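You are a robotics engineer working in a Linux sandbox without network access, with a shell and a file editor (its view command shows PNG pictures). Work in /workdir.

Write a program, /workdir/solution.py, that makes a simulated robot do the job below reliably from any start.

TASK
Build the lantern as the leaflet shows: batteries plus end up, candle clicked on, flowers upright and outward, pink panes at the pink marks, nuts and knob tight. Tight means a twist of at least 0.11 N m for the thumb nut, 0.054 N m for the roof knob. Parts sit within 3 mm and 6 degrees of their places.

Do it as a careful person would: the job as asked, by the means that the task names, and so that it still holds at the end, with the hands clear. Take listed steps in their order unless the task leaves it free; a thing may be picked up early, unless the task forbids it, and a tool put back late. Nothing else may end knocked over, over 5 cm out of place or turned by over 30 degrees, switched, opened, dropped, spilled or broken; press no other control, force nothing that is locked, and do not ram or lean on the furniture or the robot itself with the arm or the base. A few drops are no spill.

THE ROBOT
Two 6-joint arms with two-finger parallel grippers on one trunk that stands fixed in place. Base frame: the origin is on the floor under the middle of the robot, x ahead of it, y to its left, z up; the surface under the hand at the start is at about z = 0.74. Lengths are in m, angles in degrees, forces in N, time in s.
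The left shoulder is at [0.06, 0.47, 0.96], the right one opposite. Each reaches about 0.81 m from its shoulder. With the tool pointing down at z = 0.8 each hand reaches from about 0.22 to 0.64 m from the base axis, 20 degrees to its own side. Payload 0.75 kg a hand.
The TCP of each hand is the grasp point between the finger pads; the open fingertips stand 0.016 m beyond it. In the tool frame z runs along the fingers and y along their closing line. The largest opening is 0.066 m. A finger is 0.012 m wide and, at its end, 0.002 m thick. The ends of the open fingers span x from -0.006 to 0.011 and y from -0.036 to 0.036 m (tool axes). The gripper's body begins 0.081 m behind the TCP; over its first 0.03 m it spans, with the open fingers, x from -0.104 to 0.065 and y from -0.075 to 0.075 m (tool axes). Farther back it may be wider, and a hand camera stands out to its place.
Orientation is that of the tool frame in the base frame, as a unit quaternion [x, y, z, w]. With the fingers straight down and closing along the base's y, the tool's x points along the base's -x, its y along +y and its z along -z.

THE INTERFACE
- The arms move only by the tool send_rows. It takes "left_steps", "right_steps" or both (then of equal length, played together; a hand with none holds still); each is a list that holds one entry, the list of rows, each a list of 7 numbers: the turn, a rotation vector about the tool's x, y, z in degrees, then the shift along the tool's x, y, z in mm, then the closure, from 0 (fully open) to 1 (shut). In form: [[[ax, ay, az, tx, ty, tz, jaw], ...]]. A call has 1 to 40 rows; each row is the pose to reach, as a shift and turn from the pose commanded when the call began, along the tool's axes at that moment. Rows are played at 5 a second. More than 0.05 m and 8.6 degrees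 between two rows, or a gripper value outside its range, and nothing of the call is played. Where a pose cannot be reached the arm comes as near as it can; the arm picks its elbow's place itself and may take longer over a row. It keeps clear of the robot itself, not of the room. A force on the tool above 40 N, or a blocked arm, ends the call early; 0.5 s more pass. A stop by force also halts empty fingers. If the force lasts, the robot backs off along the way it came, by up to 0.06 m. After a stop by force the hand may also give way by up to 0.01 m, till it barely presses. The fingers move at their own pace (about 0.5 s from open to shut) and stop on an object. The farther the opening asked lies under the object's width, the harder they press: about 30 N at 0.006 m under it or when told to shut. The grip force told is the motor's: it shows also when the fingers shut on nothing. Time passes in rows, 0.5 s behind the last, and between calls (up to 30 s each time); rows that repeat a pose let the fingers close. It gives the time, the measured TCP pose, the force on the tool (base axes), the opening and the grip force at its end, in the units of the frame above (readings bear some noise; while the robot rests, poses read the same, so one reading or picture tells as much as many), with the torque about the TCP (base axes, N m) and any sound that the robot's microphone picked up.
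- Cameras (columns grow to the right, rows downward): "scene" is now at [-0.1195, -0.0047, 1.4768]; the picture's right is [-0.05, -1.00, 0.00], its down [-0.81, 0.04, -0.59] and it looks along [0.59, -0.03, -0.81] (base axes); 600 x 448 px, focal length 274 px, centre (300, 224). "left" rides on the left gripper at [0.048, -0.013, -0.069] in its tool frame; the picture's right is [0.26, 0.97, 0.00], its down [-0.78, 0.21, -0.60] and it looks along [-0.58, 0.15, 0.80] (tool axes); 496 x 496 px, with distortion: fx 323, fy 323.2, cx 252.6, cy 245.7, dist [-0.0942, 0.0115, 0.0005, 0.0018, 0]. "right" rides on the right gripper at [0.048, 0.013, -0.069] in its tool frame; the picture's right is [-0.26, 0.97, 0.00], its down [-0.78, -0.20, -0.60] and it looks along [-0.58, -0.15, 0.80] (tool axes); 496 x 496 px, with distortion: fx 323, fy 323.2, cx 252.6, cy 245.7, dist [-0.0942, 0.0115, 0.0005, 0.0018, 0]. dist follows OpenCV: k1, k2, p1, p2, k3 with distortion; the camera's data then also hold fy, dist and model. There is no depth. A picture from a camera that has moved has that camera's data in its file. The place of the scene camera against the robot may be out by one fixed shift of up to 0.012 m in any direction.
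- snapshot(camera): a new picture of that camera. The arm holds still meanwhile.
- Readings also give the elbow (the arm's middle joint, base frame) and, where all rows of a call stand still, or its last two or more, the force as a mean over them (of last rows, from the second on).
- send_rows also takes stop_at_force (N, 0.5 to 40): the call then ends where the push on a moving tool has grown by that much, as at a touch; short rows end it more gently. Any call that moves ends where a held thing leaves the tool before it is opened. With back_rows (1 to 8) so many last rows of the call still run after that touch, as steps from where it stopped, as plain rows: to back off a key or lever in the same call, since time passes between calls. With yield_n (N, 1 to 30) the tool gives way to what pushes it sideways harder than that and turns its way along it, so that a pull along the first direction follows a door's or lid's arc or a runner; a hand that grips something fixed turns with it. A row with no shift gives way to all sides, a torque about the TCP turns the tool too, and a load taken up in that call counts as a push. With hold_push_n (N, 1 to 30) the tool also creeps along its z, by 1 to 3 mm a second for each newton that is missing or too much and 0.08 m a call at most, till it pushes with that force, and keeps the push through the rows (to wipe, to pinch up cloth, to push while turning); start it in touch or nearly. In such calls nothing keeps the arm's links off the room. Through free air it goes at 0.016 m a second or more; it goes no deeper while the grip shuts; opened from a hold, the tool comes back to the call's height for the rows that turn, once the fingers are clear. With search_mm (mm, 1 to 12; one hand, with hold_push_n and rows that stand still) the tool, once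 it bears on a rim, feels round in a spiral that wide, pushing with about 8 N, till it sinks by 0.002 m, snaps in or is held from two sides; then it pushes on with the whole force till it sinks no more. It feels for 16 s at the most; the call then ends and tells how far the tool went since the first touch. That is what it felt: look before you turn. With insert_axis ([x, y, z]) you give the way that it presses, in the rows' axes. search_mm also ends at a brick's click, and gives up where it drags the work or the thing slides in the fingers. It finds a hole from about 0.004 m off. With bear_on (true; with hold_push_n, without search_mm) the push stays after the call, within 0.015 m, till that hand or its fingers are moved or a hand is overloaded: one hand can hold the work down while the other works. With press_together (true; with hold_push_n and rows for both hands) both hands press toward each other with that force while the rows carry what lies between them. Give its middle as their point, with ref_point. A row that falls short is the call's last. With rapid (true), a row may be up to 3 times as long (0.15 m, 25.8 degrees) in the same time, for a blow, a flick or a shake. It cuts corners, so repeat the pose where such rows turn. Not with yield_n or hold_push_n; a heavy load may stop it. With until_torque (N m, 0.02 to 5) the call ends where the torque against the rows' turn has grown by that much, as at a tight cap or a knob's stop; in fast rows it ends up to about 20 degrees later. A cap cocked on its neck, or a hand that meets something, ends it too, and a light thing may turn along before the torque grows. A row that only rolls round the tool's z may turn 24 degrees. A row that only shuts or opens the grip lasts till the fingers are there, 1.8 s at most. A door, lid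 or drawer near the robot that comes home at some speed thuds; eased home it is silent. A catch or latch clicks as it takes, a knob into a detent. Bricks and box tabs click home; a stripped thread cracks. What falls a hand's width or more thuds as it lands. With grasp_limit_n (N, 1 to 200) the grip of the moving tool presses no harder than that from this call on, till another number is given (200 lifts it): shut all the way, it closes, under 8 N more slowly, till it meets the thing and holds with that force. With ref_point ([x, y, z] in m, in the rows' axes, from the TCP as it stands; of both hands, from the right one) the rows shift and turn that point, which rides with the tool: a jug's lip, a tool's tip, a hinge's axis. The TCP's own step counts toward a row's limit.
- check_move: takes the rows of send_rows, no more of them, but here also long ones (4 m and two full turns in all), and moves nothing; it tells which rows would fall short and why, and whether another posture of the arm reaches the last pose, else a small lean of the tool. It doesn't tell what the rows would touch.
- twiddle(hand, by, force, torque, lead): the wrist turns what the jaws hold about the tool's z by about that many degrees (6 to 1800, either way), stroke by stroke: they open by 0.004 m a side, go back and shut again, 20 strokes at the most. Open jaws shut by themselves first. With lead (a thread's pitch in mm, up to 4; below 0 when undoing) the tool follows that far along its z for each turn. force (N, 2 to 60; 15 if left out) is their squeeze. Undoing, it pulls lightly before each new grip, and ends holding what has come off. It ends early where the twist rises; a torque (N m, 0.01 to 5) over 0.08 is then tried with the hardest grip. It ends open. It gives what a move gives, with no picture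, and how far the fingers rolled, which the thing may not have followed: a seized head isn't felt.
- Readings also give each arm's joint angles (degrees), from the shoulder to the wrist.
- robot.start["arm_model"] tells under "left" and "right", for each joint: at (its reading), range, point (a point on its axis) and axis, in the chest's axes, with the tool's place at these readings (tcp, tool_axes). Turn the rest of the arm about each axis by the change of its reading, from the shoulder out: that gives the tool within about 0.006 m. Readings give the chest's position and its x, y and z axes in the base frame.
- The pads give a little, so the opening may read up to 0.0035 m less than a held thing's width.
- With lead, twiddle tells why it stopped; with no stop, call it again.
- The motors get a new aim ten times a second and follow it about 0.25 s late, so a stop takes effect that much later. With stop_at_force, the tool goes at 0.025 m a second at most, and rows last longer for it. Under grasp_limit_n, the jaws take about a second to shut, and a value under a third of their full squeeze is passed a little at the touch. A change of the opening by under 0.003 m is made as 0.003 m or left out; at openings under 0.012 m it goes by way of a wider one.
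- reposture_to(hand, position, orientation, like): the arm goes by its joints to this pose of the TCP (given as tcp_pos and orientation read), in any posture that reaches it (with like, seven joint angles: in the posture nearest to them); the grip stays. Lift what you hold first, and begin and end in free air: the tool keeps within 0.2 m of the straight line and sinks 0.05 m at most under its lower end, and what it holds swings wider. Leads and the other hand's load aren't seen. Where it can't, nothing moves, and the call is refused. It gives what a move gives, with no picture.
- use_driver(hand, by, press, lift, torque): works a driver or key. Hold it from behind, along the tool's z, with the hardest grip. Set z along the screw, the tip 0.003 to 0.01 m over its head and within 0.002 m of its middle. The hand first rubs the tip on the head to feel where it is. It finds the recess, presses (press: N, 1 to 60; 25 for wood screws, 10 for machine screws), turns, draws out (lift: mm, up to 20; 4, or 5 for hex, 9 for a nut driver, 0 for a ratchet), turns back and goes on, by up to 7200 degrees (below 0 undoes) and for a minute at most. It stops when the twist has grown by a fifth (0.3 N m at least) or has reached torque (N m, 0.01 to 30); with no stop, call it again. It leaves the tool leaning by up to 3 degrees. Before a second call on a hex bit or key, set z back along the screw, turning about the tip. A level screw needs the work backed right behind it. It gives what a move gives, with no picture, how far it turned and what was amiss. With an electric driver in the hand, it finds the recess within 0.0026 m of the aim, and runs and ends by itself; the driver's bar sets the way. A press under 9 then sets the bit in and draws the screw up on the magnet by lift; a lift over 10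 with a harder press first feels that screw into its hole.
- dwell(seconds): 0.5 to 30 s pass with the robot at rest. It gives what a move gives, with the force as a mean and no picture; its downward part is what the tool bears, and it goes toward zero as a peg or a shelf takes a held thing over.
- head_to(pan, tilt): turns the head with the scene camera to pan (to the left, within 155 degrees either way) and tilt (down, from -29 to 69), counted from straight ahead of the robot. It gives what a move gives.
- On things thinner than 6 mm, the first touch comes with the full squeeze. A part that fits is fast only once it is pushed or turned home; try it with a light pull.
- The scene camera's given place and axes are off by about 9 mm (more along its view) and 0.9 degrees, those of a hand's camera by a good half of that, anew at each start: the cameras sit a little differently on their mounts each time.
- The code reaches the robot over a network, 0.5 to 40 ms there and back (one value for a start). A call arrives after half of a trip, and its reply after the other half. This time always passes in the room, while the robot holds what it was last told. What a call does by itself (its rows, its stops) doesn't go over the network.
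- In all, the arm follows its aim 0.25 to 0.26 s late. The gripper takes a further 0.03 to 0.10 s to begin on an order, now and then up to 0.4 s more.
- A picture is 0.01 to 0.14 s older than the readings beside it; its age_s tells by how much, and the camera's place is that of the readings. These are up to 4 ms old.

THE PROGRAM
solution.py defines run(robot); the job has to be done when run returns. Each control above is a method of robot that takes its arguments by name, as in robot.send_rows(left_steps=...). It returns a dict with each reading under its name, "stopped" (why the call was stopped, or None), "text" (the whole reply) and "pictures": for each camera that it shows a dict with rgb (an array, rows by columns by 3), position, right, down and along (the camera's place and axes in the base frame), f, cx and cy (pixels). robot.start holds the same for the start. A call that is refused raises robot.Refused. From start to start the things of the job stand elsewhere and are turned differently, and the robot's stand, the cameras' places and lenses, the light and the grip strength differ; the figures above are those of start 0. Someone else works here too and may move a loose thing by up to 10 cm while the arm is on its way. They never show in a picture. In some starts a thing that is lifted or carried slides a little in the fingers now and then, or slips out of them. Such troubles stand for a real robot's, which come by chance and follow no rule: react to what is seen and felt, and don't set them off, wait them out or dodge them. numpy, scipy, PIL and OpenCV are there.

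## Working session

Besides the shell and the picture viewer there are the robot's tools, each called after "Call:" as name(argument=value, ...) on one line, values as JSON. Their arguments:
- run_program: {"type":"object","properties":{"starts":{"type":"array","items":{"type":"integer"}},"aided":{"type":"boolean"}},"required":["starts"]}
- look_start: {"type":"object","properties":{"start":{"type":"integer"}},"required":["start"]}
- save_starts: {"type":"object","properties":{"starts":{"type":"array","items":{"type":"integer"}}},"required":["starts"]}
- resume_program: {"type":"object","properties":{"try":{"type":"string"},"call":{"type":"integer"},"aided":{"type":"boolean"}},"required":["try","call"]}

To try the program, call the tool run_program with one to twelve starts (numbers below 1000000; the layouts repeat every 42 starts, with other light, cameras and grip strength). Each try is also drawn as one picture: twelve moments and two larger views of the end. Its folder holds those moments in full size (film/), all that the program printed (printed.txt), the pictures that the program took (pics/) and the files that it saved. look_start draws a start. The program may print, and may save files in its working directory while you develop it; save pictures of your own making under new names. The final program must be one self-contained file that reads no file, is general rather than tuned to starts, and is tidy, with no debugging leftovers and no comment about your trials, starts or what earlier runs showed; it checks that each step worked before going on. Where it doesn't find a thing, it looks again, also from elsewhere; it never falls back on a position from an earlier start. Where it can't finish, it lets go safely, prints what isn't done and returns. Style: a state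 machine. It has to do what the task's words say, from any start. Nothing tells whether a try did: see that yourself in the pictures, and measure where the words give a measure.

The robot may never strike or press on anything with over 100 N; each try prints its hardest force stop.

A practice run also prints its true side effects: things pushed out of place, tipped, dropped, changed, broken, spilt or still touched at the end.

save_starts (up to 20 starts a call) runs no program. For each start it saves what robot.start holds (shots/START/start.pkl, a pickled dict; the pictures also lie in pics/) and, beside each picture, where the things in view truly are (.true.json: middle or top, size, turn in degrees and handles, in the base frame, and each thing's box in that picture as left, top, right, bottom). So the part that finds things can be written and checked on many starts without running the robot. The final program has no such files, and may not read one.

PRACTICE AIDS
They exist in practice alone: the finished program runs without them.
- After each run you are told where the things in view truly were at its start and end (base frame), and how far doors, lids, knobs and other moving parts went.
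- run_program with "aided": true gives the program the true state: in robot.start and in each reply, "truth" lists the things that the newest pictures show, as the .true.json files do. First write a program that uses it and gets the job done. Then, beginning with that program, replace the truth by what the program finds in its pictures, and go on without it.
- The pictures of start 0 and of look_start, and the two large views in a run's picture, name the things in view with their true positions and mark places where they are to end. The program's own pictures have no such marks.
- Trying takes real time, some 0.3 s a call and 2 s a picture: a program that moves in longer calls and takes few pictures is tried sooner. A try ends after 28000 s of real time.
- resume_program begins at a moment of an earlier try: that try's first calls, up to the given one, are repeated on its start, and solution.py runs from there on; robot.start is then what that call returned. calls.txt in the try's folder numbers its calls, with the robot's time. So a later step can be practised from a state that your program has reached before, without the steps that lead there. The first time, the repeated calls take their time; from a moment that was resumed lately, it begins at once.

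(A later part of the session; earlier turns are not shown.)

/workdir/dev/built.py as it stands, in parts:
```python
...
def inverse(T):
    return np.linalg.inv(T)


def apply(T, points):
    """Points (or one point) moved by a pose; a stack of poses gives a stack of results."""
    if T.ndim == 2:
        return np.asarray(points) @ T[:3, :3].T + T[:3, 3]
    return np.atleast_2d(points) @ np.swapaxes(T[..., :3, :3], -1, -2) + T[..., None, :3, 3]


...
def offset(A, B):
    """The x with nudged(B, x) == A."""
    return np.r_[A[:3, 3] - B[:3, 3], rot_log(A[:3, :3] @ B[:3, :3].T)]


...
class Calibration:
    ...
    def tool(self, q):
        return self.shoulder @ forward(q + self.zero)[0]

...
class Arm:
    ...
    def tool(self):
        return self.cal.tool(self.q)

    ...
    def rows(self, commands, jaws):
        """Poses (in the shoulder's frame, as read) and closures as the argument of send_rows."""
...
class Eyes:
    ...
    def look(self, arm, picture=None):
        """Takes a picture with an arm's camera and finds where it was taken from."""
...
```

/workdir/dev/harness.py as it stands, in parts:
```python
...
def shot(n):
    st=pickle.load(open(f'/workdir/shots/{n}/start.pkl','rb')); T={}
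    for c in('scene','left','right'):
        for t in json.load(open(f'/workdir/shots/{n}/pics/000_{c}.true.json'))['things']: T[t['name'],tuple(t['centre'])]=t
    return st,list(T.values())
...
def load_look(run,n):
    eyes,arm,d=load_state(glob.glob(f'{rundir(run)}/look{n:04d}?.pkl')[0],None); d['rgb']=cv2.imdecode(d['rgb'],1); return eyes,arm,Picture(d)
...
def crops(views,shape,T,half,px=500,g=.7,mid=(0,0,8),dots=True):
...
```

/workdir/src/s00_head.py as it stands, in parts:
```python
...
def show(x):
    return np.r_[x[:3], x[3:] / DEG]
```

```bash
cd /workdir/dev; export OMP_NUM_THREADS=1 OPENBLAS_NUM_THREADS=1; ls ../runs/045_start145/look17[7-9]* ../runs/045_start145/look20[5-8]* | xargs -n1 basename | tr '\n' ' '; cat > t_knob.py <<'E'
from harness import *
run=sys.argv[1]; rows=[]
for n in map(int,sys.argv[2:]):
    eyes,arm,p=load_look(run,n); cell=eyes.cell; p=eyes.look(arm,p)
    roof=next(q for q in cell.parts if q.kind is ROOF); h=next(a for a in cell.arms if a.held)
    a=crops([p],ROOF.shape,roof.pose,38,450,g=.55,mid=(0,0,55),dots=False)[0]
    b=crops([p],ROOF.shape,roof.pose,38,450,g=.55,mid=(0,0,55))[0]
    K=h.tool@h.grip; c=crops([p],KNOB.shape,K,38,450,g=.55,mid=apply(inverse(K)@roof.pose,np.array([0,0,55.])))[0]
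    rows.append(np.vstack([a,np.where((c==(255,0,0)).all(-1,keepdims=True),c,b)]))
    print(n,arm.hand,h.hand,show(offset(K,roof.pose)),h.tool[:3,2])
cv2.imwrite('/workdir/v/knob.png',np.hstack(rows)[...,::-1])
E
python t_knob.py 045_start145 1777 1787 1788 1791
```

```text
look1772r.pkl look1777l.pkl look1779r.pkl look1787l.pkl look1788r.pkl look1791l.pkl look1792r.pkl look1793l.pkl look1794r.pkl look1797l.pkl look1798r.pkl look2051r.pkl look2056r.pkl look2061l.pkl look2063r.pkl look2074l.pkl look2075r.pkl look2079l.pkl look2080r.pkl look2081l.pkl look2082r.pkl look2085l.pkl look2086r.pkl 1777 left right [ 0.   -0.35 65.77 -0.06 -0.07 15.11] [ 0.61  0.17 -0.77]
1787 left right [-0.75 -0.54 56.26  0.34 -0.32 15.1 ] [ 0.61  0.17 -0.77]
1788 right right [-0.8  -0.47 56.28  0.35 -0.31 15.09] [ 0.61  0.17 -0.77]
1791 left right [-0.88 -1.73 59.26  0.17 -0.42 14.91] [ 0.61  0.17 -0.77]
```

View /workdir/v/knob.png

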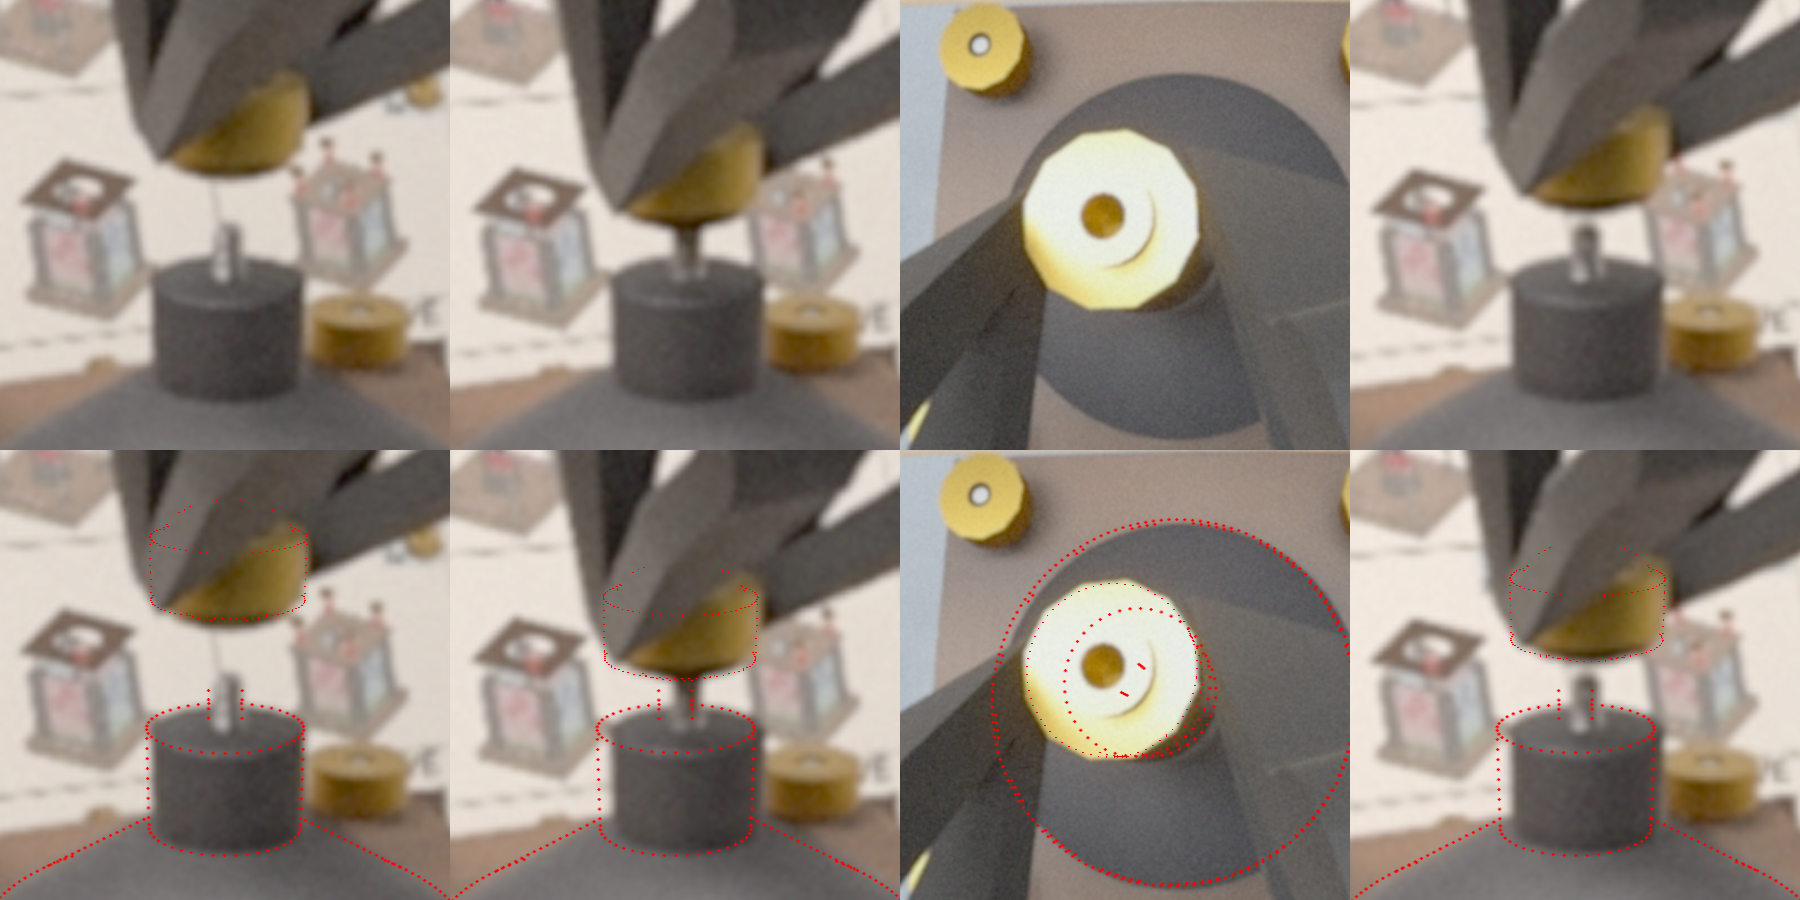

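```bash
cd /workdir/dev; export OMP_NUM_THREADS=1 OPENBLAS_NUM_THREADS=1; python - <<'E'
from harness import *
def f(run,n):
    return cv2.imread(sorted(glob.glob(f'/workdir/runs/{run}/fit{n:04d}_*.jpg'))[-1])
rows=[np.hstack([f('045_start145',1760),f('045_start145',1765),f('045_start145',1772)]),
      np.hstack([f('045_start140',1892),cv2.imread(sorted(glob.glob('/workdir/runs/045_start140/fit189[3-9]_*.jpg'))[0]),f('045_start140',1902)]),
      np.hstack([f('045_start145',2047),f('045_start145',2051),f('045_start145',2056)])]
cv2.imwrite('/workdir/v/knob2.png',np.vstack(rows))
for n in range(42):
    try: st,T=shot(n)
    except Exception as e: continue
    print(n,[(t['centre'],t['tilt']) for t in T if t['name']=='roof knob'],end='; ')
E
grep -n "knob" ../runs/045_start145/printed.txt | head -8 | cut -c1-200
```

```text
0 []; 1 []; 2 []; 3 []; 4 []; 5 []; 6 []; 7 []; 8 []; 9 []; 10 []; 11 []; 12 []; 13 []; 14 []; 15 []; 16 []; 17 []; 18 []; 19 []; 20 []; 21 []; 22 []; 23 []; 24 []; 25 []; 26 []; 27 []; 28 []; 29 []; 30 []; 31 []; 32 []; 33 []; 34 []; 35 []; 36 []; 37 []; 38 []; 39 []; 40 []; 41 []; 14:  seen [-172. -204.    6.] [(' nut', 68, 93, 3, 0), (' nut', 51, 75, 3, 179), (' nut', 34, 82, 1, 89), ('knob', 35, 65, 2, 0)]
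15:  seen [-136. -268.    6.] [(' nut', 67, 91, 3, 0), (' nut', 50, 81, 3, 179), ('knob', 38, 68, 2, 0), (' nut', 26, 84, 0, 90)]
16:  seen [-104. -432.   -5.] [('knob', 52, 94, 2, 0), ('knob', 46, 92, 2, 179), (' nut', 39, 95, 1, 0), (' nut', 38, 93, 1, 90)]
17:  seen [-232. -160.   -5.] [(' nut', 51, 81, 3, 0), (' nut', 37, 80, 2, 179), ('knob', 39, 65, 2, 0), (' nut', 27, 54, 2, 89)]
423:  seen [-172. -204.    7.] [(' nut', 73, 100, 2, 0), (' nut', 73, 100, 2, 0), (' nut', 37, 95, 1, 179), ('knob', 32, 87, 1, 0)]
514:  seen [-232. -156.   -4.] [(' nut', 62, 100, 2, 0), (' nut', 62, 100, 2, 0), ('knob', 29, 94, 0, 0), (' nut', 31, 88, 1, 179)]
548:  seen [-136. -268.    6.] [(' nut', 72, 63, 2, 0), (' nut', 72, 63, 2, 0), ('knob', 34, 62, 1, 0), (' nut', 35, 65, 1, 179)]
606:[1751] inspect roof knob
```

View /workdir/v/knob2.png

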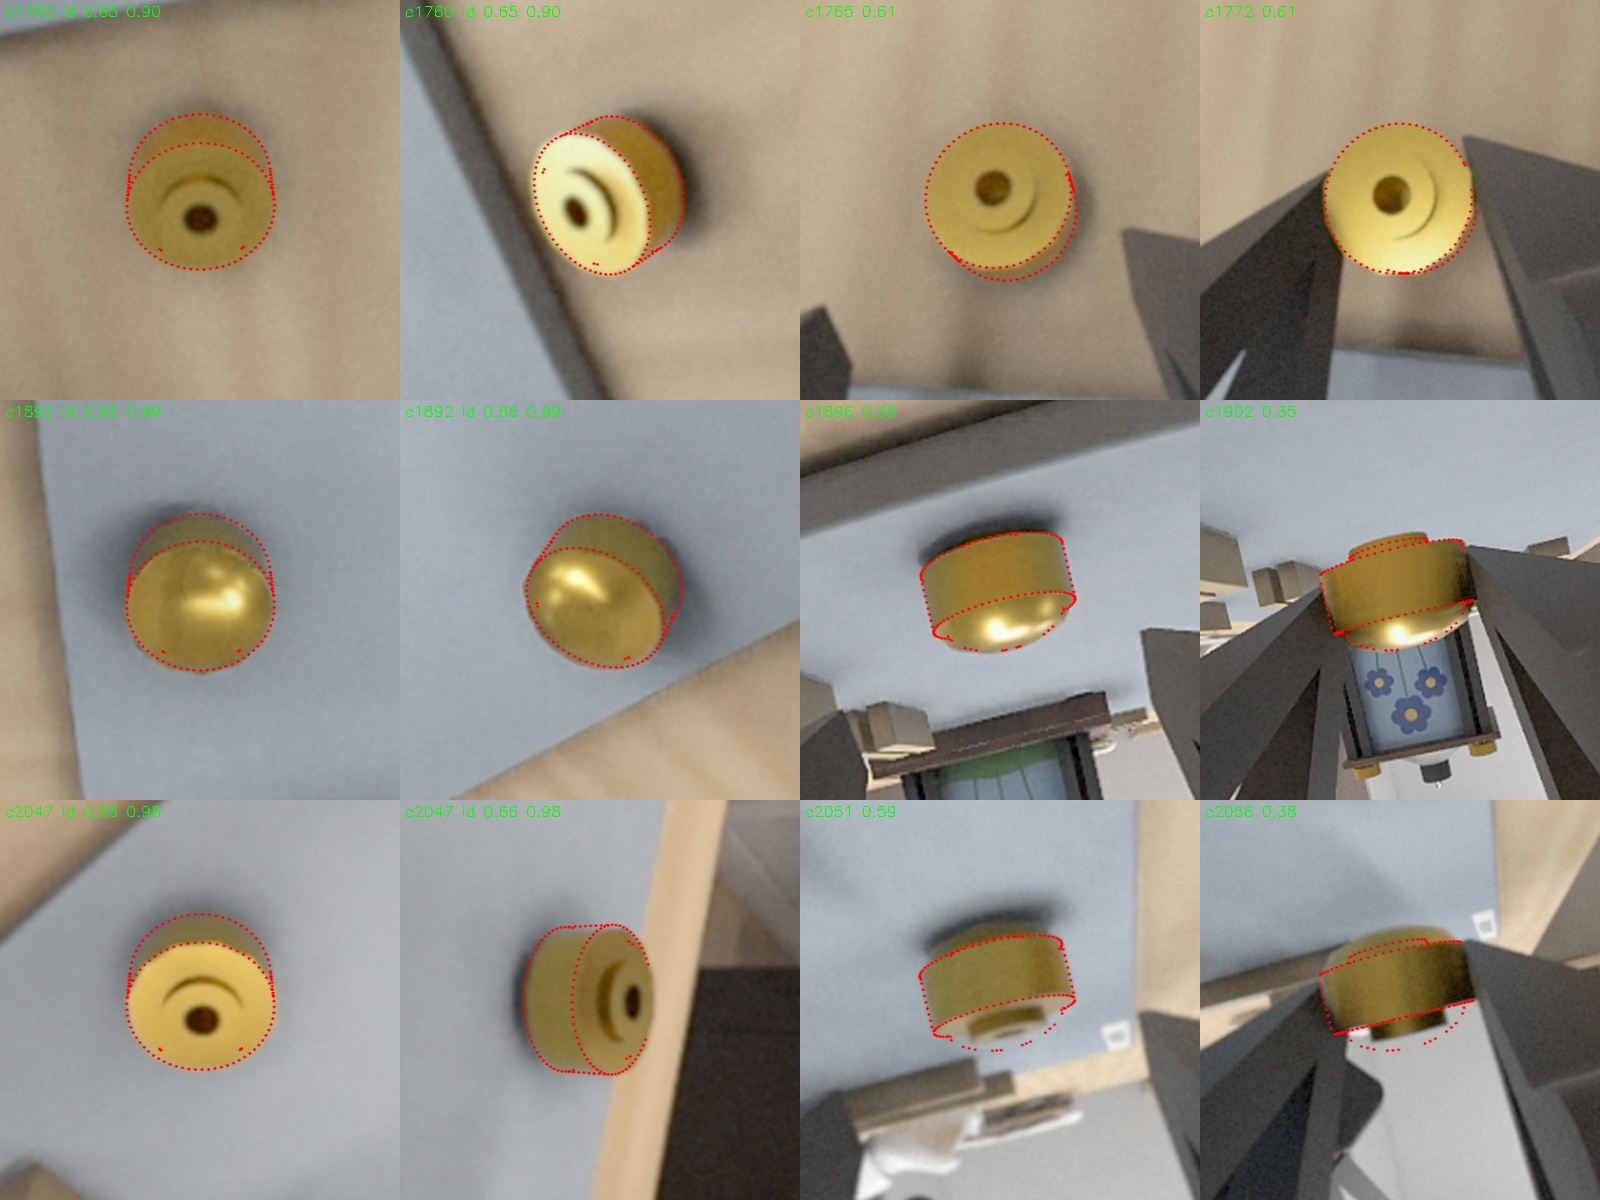

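```bash
cd /workdir; wc -l src/*.py
```

```text
   154 src/s00_head.py
    98 src/s10_kinematics.py
   142 src/s20_shape.py
   282 src/s25_parts.py
   262 src/s30_vision.py
   215 src/s50_arm.py
   169 src/s55_cell.py
   189 src/s57_eyes.py
   266 src/s58_find.py
   362 src/s60_plan.py
   430 src/s70_skills.py
   260 src/s80_job.py
  2829 total
```

```bash
cd /workdir/src; cat s25_parts.py s20_shape.py
```

```text
from s20_shape import *


# ---------------------------------------------------------------- the grippers and the kit

FINGERTIP = 15.7
WIDEST = 66.0
MAT_HEIGHT = 751.0
TABLE, WALL = -11.0, -650.0
DECK = 21.6
POCKET = DECK - 6
ROD_TOP = 152.8
RODS = [(50.0, 50.0), (50.0, -50.0), (-50.0, 50.0), (-50.0, -50.0)]
STANDS = [(5.0, -180.0), (5.0, -310.0), (75.0, -180.0), (75.0, -310.0)]
MAT = (-205.0, 115.0, -390.0, 390.0)
BORE = 9.5
THREAD_PITCH = 1.0
PAD = np.array([3.3, 0, 9.5])
GRIPPERS = {}


def gripper_shape(hand, gap):
    """The gripper's solids in the tool's frame."""
    key = hand, round(gap * 5) / 5
    if key not in GRIPPERS:
        if len(GRIPPERS) > 80:
            GRIPPERS.clear()
        shape = GRIPPERS[key] = Shape()
        for side in (-1, 1):
            def finger(points):
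                return (np.array(points, float) + (0, key[1] / 2, 0)) * (1, side, 1)
            shape.solid(finger([(x, y, FINGERTIP) for x in (-1.7, 8.3) for y in (0, 1.8)]
                               + [(x, y, -51) for x in (-26, 21.5) for y in (6.6, 31)]))
            shape.solid(finger(np.vstack([cuboid((-28, 23), (6.6, 31), (-51, -56)), cuboid((-17, 17), (2, 28), (-82,))])), 7)
        side = -1 if hand == "left" else 1
        shape.solid(np.vstack([cuboid((-16, 16), (-75, 75), (-81, -102)), cuboid((-37,), (-25, 25), (-89, -102)),
                               cuboid((28,), (-32, 32), (-95, -102))]), 7)
        shape.solid(cuboid((-39, 16), (-26, 26), (-133, -102)), 10)
        shape.solid(np.vstack([ring(0, 0, z, 38, 8) for z in (-133, -215)]), 12)
        shape.solid([(x, y, z) for x, z in ((-104, -93), (-120, -118), (-85, -137), (-39, -130), (-39, -113)) for y in (-26, 26)], 8)
        shape.solid([(x, side * y, z) for x, z in ((16, -88), (46, -69), (65, -80), (65, -90), (50, -102), (16, -102))
                     for y in (0, 27)], 8)
    return GRIPPERS[key]


def finger_edges(gap):
    """The edges of the fingers that their own camera sees."""
    shape = Shape()
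    a, b, c, apex = (-1.62, -0.08, 15.6), (8.2, 0.04, 15.8), (8.2, 1.71, 15.8), (1.9, 1.86, -1.84)
    for side in (-1, 1):
        for ends in ((a, b), (a, (-20.14, 5.06, -36.1)), (b, (18.09, 5.55, -36.1)), (c, (18.51, 24.72, -36.1)),
                     (apex, (8.63, 5.32, -36.1)), (apex, (-10.28, 5.17, -36.1))):
            shape.line(*(np.array(ends) + (0, gap / 2, 0)) * (1, side, 1))
    return shape


def forearm_shape():
    shape = Shape()
    shape.solid(cuboid((0, FOREARM), (-34, 34), (-28, 28)), 15)
    return shape


def base_shape():
    """The lantern's base with its pockets, pink marks and rods."""
    shape = Shape(3.0)
    shape.box(0, 0, 0, DECK, 150, 150)
    shape.loop(square(0, 0, DECK, 25, 43))
    for side in (-1, 1):
        shape.loop(square(side * 67, 0, DECK + 0.2, 10, 50))
    for x, y in RODS:
        shape.loop(square(x, y, DECK, 23.4, 23.4))
        shape.barrel(x, y, DECK, ROD_TOP - 1.5, 2.95, rims=(False, False))
        shape.circle(x, y, ROD_TOP, 1.9)
    return shape


def racks_shape():
    """What is fixed to the mat, and the mat's outline."""
    shape = Shape(2.5)
    shape.box(-150, 0, 0, 13.5, 30, 84)
    for side in (-1, 1):
        shape.circle(-150, side * 25, 13.5, 7.7)
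        shape.box(-90, 300 + side * 51.5, 0, 14, 94, 17, edges=False)
    for x, y in STANDS:
        shape.box(x, y, 0, 15.5, 21, 69.5, edges=False)
    shape.step = 6.0
    shape.loop(square((MAT[0] + MAT[1]) / 2, (MAT[2] + MAT[3]) / 2, 0, MAT[1] - MAT[0], MAT[3] - MAT[2]))
    return shape


def stand_shape():
    """Two bars with a slot for a pane between them."""
    shape = Shape(2.0)
    for side in (-1, 1):
        shape.box(side * 6.5, 0, 0, 16, 8.7, 70.3)
    return shape


def ground_shape():
    shape = Shape()
    shape.solid(cuboid(MAT[:2], MAT[2:], (TABLE, 0)), 1e3)
    shape.solid(cuboid((-500, 500), (WALL, 900), (TABLE - 200, TABLE)), 1e4)
    return shape


def leaflet_shape():
    """A board that leans back from its foot, and the room behind it."""
    shape = Shape(8.0)
    face = [(0, -212, TABLE), (0, 212, TABLE), (145, 212, 255), (145, -212, 255)]
    shape.solid(face + [(200, y, TABLE) for y in (-212, 212)], 20)
    shape.loop(np.array(face, float))
    return shape


def holder_shape():
    shape = Shape(1.5, "dark")
    shape.box(0, 0, 0, 6, 21.5, 40.5)
    shape.barrel(0, 0, 6, 9, 27, outline=False)
    shape.box(0, 0, 9, 45.8, 21.8, 40.8)
    for y in (-BORE, BORE):
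        shape.circle(0, y, 45.8, 7.8)
    return shape


def battery_shape():
    shape = Shape(1.2, "navy")
    shape.barrel(0, 0, 0, 35, 7)
    shape.colour = "silver"
    shape.barrel(0, 0, 35, 49, 7, rims=(False, True))
    return shape


def candle_shape():
    shape = Shape(2.0, "cream")
    shape.barrel(0, 0, 0, 63.3, 27)
    shape.barrel(0, 0, 63.3, 66, 27, 23.7, rims=(False, True), outline=False)
    shape.colour = "amber"
    shape.barrel(0, 0, 71, 85, 4.4, 0.8, rims=(False, False))
    return shape


def post_shape():
    shape = Shape(2.0, "dark")
    shape.box(0, 0, 0, 120, 22, 22, edges=False)
    outline = np.vstack([apply(pose(R=rot_z(k * np.pi / 2)), [(11, -11, 0), (11, -2.4, 0), (6, -2.4, 0), (6, 2.4, 0), (11, 2.4, 0)])
                         for k in range(4)])
    for z in (0, 120):
        shape.loop(outline + (0, 0, z))
        shape.circle(0, 0, z, 3.6)
    shape.step = 4.0
    for corner in outline[::5]:
        shape.line(corner, corner + (0, 0, 120))
    return shape


def pane_shape(colour):
    """The flowers are on the face toward -x."""
    shape = Shape(3.0, colour)
    shape.box(0, 0, 0, 113, 3, 87)
    return shape


def frame_shape():
    shape = Shape(3.0, "brown")
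    for k, outline in itertools.product(range(4), ([(36, -15), (36, 15), (66, 15), (66, -15)], [(36, 15), (15, 36), (15, 66), (66, 66), (66, 15)])):
        shape.solid(apply(pose(R=rot_z(k * np.pi / 2)), [(x, y, z) for x, y in outline for z in (0, 6)]), 8)
    for z in (0, 6):
        shape.loop(square(0, 0, z, 132, 132))
        shape.circle(0, 0, z, 36)
        for x, y in RODS:
            shape.circle(x, y, z, 3.6)
    return shape


def nut_shape():
    shape = Shape(1.2, "brass")
    shape.barrel(0, 0, 0, 3, 6.4, rims=(True, False))
    shape.barrel(0, 0, 3, 12, 11.3)
    for z in (0, 12):
        shape.circle(0, 0, z, 3.15)
    return shape


def roof_shape():
    shape = Shape(2.0, "dark")
    shape.barrel(0, 0, 0, 5.6, 35, rims=(True, False), outline=False)
    shape.barrel(0, 0, 5.6, 7.8, 46, outline=False)
    shape.barrel(0, 0, 7.8, 27.8, 46, 13.7, rims=(False, False))
    shape.barrel(0, 0, 27.8, 46, 13.7)
    shape.barrel(0, 0, 46, 54, 2.9, rims=(False, False))
    return shape


def knob_shape():
    shape = Shape(1.2, "brass")
    shape.barrel(0, 0, 0, 2, 7, rims=(True, False))
    shape.barrel(0, 0, 2, 12, 12.8)
    for z0, z1, r0, r1 in ((12, 14.6, 11, 9.6), (14.6, 16.7, 9.6, 5.6), (16.7, 17.5, 5.6, 1.5)):
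        shape.barrel(0, 0, z0, z1, r0, r1, rims=(False, False))
    shape.circle(0, 0, 0, 3)
    return shape


class Kind:
    """A kind of part: its shape, how often it repeats about its z axis, the ways it rests and the ways to hold it.

    Each way to rest is a tilt, in degrees, after a turn about the part's axis.
    """

    def __init__(self, name, shape, turns, middle, rests=((0, 0),)):
        self.name, self.shape, self.turns, self.middle = name, shape, turns, np.array([0, 0, middle])
        self.rests = [rot_y(tilt * DEG) @ rot_z(turn * DEG) for tilt, turn in rests]
        self.colours = list(dict.fromkeys(patch[0] for patch in shape.patches))
        self.radius = length(shape.skin - self.middle).max()
        self.tools, self.widths, self.costs = np.zeros((0, 4, 4)), np.zeros(0), np.zeros(0)
        low = shape.skin[shape.skin[:, 2] < 0.1]
        self.foot = low[[np.argmax(low @ (np.cos(a), np.sin(a), 0)) for a in (np.arange(4) + 0.4) * np.pi / 2]].astype(float)

    def hold(self, width, points, pitches, heading=0, cost=0.0, short=0.0, roll=0):
        """Adds the grips that have the pads at one of the points, or short of it, and leave the rest of the part alone."""
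        k, pitch, roll = combinations(range(len(points)), np.array(pitches) * DEG, np.array([roll, roll + 180]) * DEG)
        R = aimed(heading * DEG, pitch, roll)
        tools = pose(np.array(points)[k] - R @ (PAD + short * UP), R)
        tools = tools[clearance(gripper_shape("left", width + 6), tools, [(self.shape, np.eye(4))], 3.0) > 1.5]
        lever_arm = length(apply(tools, PAD)[:, 0, :2])
        self.tools = np.vstack([self.tools, tools])
        self.widths = np.r_[self.widths, np.full(len(tools), width)]
        self.costs = np.r_[self.costs, cost + 0.01 * lever_arm]
        return self

    def variants(self, T):
        """The poses that look the same as T; for a round part the first has its y axis level."""
        first = np.arctan2(T[2, 1], T[2, 0]) if self.turns > 4 and T[2, 2] < 0.999 else 0
        return T @ pose(R=rot_z(first + np.arange(self.turns) * 2 * np.pi / self.turns))


def on_axis(*heights):
    return [(0, 0, z) for z in heights]


ROUND = 24
ANY_WAY = (0, 0), (90, 0), (180, 0)
FOREARM_SHAPE = forearm_shape()
BASE = Kind("base", base_shape(), 2, 11)
STAND = Kind("stand", stand_shape(), 2, 8)
HOLDER = (Kind("battery holder", holder_shape(), 2, 23, ((0, 0), (113, 0), (100, 90), (180, 0)))
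          .hold(21.8, [(0, y, z) for y in (0, -12) for z in (30, 39)], range(-30, 91, 10), 90)
          .hold(40.8, on_axis(30, 39), range(0, 91, 10), 0).hold(54, on_axis(7.5), range(120, 181, 20), 90, 3))
BATTERY = (Kind("battery", battery_shape(), ROUND, 25, ANY_WAY).hold(14, on_axis(42), range(0, 141, 10), short=1)
           .hold(14, on_axis(25), range(30, 151, 10), cost=0.3, short=1.5).hold(14, on_axis(8), range(45, 181, 15), cost=0.5, short=1)
           .hold(49, on_axis(24.5), [90], cost=6, short=1, roll=90))
CANDLE = (Kind("candle", candle_shape(), ROUND, 35, ANY_WAY[:2]).hold(54, on_axis(52, 40), range(0, 131, 10))
          .hold(54, on_axis(15), range(90, 181, 15), cost=0.5))
POST = (Kind("corner post", post_shape(), 4, 60, ANY_WAY[:2]).hold(22, on_axis(108, 90), range(0, 101, 10))
        .hold(31, on_axis(108, 90), range(20, 101, 10), 45, 1.0).hold(22, on_axis(60, 25), range(45, 136, 15), cost=0.3))
PANES = [Kind(f"{colour} pane", pane_shape(colour), 1, 56, ())
         .hold(3, [(0, y, 103) for y in (-30, -15, 0, 15, 30)], range(-90, 91, 10), 90)
         .hold(3, [(0, y, z) for y in (-30, 30) for z in (80, 45)], range(-105, 106, 15), 90, 0.3) for colour in ("pink", "blue")]
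FRAME = Kind("top frame", frame_shape(), 4, 3).hold(30, [(-51, 0, 3)], range(-50, 51, 10), 90)
NUT = (Kind("thumb nut", nut_shape(), ROUND, 7, ANY_WAY).hold(22.6, on_axis(10), range(0, 61, 10))
       .hold(22.6, on_axis(7), range(75, 181, 15), cost=0.5).hold(12, on_axis(6), [90], cost=4, short=1, roll=90))
ROOF = Kind("roof", roof_shape(), ROUND, 15, ((0, 0), (130, 0))).hold(27.4, on_axis(39), range(0, 71, 10))
KNOB = (Kind("roof knob", knob_shape(), ROUND, 9, ANY_WAY).hold(25.4, on_axis(10), range(0, 61, 10))
        .hold(25.4, on_axis(7), range(75, 181, 15), cost=0.5).hold(17.5, on_axis(8.75), [90], cost=4, roll=90))


class Part:
    """One loose part: where it was last seen (None if lost), and whether it has been built in."""

    def __init__(self, kind, T):
        self.kind, self.shape, self.pose = kind, kind.shape, T
        self.built = kind is BASE

    @property
    def middle(self):
        return apply(self.pose, self.kind.middle)


def racked_parts():
    """The parts that come in their own stands on the mat."""
    return ([Part(POST, pose((65, 150 + 60 * k, 0))) for k in range(4)] + [Part(FRAME, pose((-90, 300, 14)))]
            + [Part(kind, pose((x + 0.4, y, 0), rot_y(-2.4 * DEG))) for kind, (x, y) in zip(PANES * 2, STANDS)])
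from s10_kinematics import *


# ---------------------------------------------------------------- shapes

def square(x, y, z, dx, dy):
    return np.array([(x + i * dx / 2, y + j * dy / 2, z) for i, j in ((-1, -1), (1, -1), (1, 1), (-1, 1))], float)


def ring(x, y, z, r, n):
    a = np.linspace(0, 2 * np.pi, n, endpoint=False)
    return np.c_[x + r * np.cos(a), y + r * np.sin(a), z + 0 * a]


def cuboid(xs, ys, zs):
    return np.array(list(itertools.product(xs, ys, zs)), float)


class Shape:
    """A rigid thing as convex solids (to hide and to hit), and edges and coloured patches (to be seen)."""

    def __init__(self, step=2.0, colour=None):
        self.step, self.colour = step, colour
        self.solids, self.rounds, self.patches = [], [], []
        self.points, self.tangents = np.zeros((0, 3)), np.zeros((0, 3))
        self.skin = np.zeros((0, 3), np.float32)

    def solid(self, corners, spacing=5.0):
        """Adds a convex solid; points along its sharp ridges join the skin that may touch other things."""
        corners = np.asarray(corners, float)
        hull = ConvexHull(corners)
        planes = np.unique(hull.equations.round(5), axis=0)
        skin = [corners]
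        for face, others, normal in zip(hull.simplices, hull.neighbors, hull.equations[:, :3]):
            for k, other in enumerate(others):
                a, b = sorted(np.delete(face, k))
                if normal @ hull.equations[other, :3] < 0.99:
                    n = int(length(corners[a] - corners[b]) / spacing)
                    skin.append(np.linspace(corners[a], corners[b], n + 2)[1:-1])
        skin = np.unique(np.vstack(skin).round(2), axis=0).astype(np.float32)
        middle = (corners.min(0) + corners.max(0)) / 2
        self.solids.append((planes.astype(np.float32), skin, middle, length(corners - middle).max()))
        self.skin = np.vstack([self.skin, skin])
        if self.colour:
            a, b, c = corners[hull.simplices].transpose(1, 0, 2)
            areas = length(np.cross(b - a, c - a))[:, None] * hull.equations[:, :3]
            self.patches.append((self.colour, (a + b + c) / 3, areas))

    def edge(self, points, tangents):
        self.points = np.vstack([self.points, points])
        self.tangents = np.vstack([self.tangents, tangents])

    def line(self, a, b):
        a, b = np.asarray(a, float), np.asarray(b, float)
        n = max(2, round(length(b - a) / self.step))
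        self.edge(np.linspace(a, b, n + 2)[1:-1], np.tile(unit(b - a), (n, 1)))

    def loop(self, corners):
        for a, b in zip(corners, np.roll(corners, -1, axis=0)):
            self.line(a, b)

    def circle(self, x, y, z, r):
        points = ring(x, y, z, r, max(12, int(2 * np.pi * r / self.step)))
        self.edge(points, np.cross(UP, points - (x, y, z)) / r)

    def box(self, x, y, z0, z1, dx, dy, edges=True):
        low, high = square(x, y, z0, dx, dy), square(x, y, z1, dx, dy)
        self.solid(np.vstack([low, high]))
        if edges:
            self.loop(low)
            self.loop(high)
            for a, b in zip(low, high):
                self.line(a, b)

    def barrel(self, x, y, z0, z1, r0, r1=None, rims=(True, True), outline=True):
        r1 = r0 if r1 is None else r1
        n = 6 if max(r0, r1) < 5 else 10 if max(r0, r1) < 15 else 16
        self.solid(np.vstack([ring(x, y, z0, r0, n), ring(x, y, z1, r1, n)]), 8.0)
        for show, r, z in zip(rims, (r0, r1), (z0, z1)):
            if show:
                self.circle(x, y, z, r)
        if outline:
            self.rounds.append((x, y, z0, z1, r0, r1))

    def edges_from(self, eye):
        """All edge samples, with the outlines of round solids as seen from eye."""
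        points, tangents = [self.points], [self.tangents]
        for x, y, z0, z1, r0, r1 in self.rounds:
            d = np.hypot(eye[0] - x, eye[1] - y)
            r_eye = r0 + (r1 - r0) * (eye[2] - z0) / (z1 - z0)
            if abs(r_eye) >= d:
                continue
            n = max(2, int(np.hypot(z1 - z0, r1 - r0) / self.step))
            for side in (-1, 1):
                a = np.arctan2(eye[1] - y, eye[0] - x) + side * np.arccos(r_eye / d)
                low, high = (np.array([x + r * np.cos(a), y + r * np.sin(a), z]) for r, z in ((r0, z0), (r1, z1)))
                points.append(np.linspace(low, high, n + 2)[1:-1])
                tangents.append(np.tile(unit(high - low), (n, 1)))
        return np.vstack(points), np.vstack(tangents)

    def hides(self, eye, points, slack=0.15):
        """Which points lie behind one of the solids, but for one that houses the eye; all in the shape's frame."""
        hidden = np.zeros(len(points), bool)
        rays = points - eye
        sights = unit(rays)
        for planes, _, middle, radius in self.solids:
            d = middle - eye
            near = np.flatnonzero(~hidden & (d @ d - np.maximum(sights @ d, 0) ** 2 < (radius + 2) ** 2))
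            start = planes[:, :3] @ eye + planes[:, 3] + slack
            if len(near) and start.max() > 12:
                rate = rays[near] @ planes[:, :3].T
                t = -start / np.where(np.abs(rate) < 1e-9, 1e-9, rate)
                hidden[near] = np.maximum(np.where(rate < 0, t, 0).max(1), 0) < np.minimum(np.where(rate >= 0, t, 1).min(1), 1)
        return hidden


def depth_of(points, planes, T):
    """For each pose in T: how near the points, moved by it, come to the convex solid with these planes."""
    moved = (planes @ T).astype(np.float32)
    return (moved[..., :3] @ points.T + moved[..., 3:]).max(1).min(1)


def clearance(shape, poses, things, enough=25.0):
    """The least gap between the shape, at each of the poses, and the things [(shape, pose)]; at most enough."""
    poses = np.reshape(poses, (-1, 4, 4))
    gap = np.full(len(poses), enough)
    middles = apply(poses, np.array([s[2] for s in shape.solids]))
    radii = np.array([s[3] for s in shape.solids])
    for other, place in things:
        theirs = apply(place, np.array([s[2] for s in other.solids]))
        rough = length(middles[:, :, None] - theirs) - radii[:, None] - np.array([s[3] for s in other.solids])
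        if rough.min() >= enough:
            continue
        T = inverse(place) @ poses
        back = inverse(T)
        for i, j in zip(*np.nonzero(rough.min(0) < enough)):
            mine, solid = shape.solids[i], other.solids[j]
            k = np.flatnonzero((rough[:, i, j] < gap) & (gap > -1))
            k = k[(apply(T[k], mine[2])[:, 0] @ solid[0][:, :3].T + solid[0][:, 3]).max(1) - mine[3] < gap[k]]
            if len(k):
                gap[k] = np.minimum.reduce([gap[k], depth_of(mine[1], solid[0], T[k]), depth_of(solid[1], mine[0], back[k])])
    return gap
```

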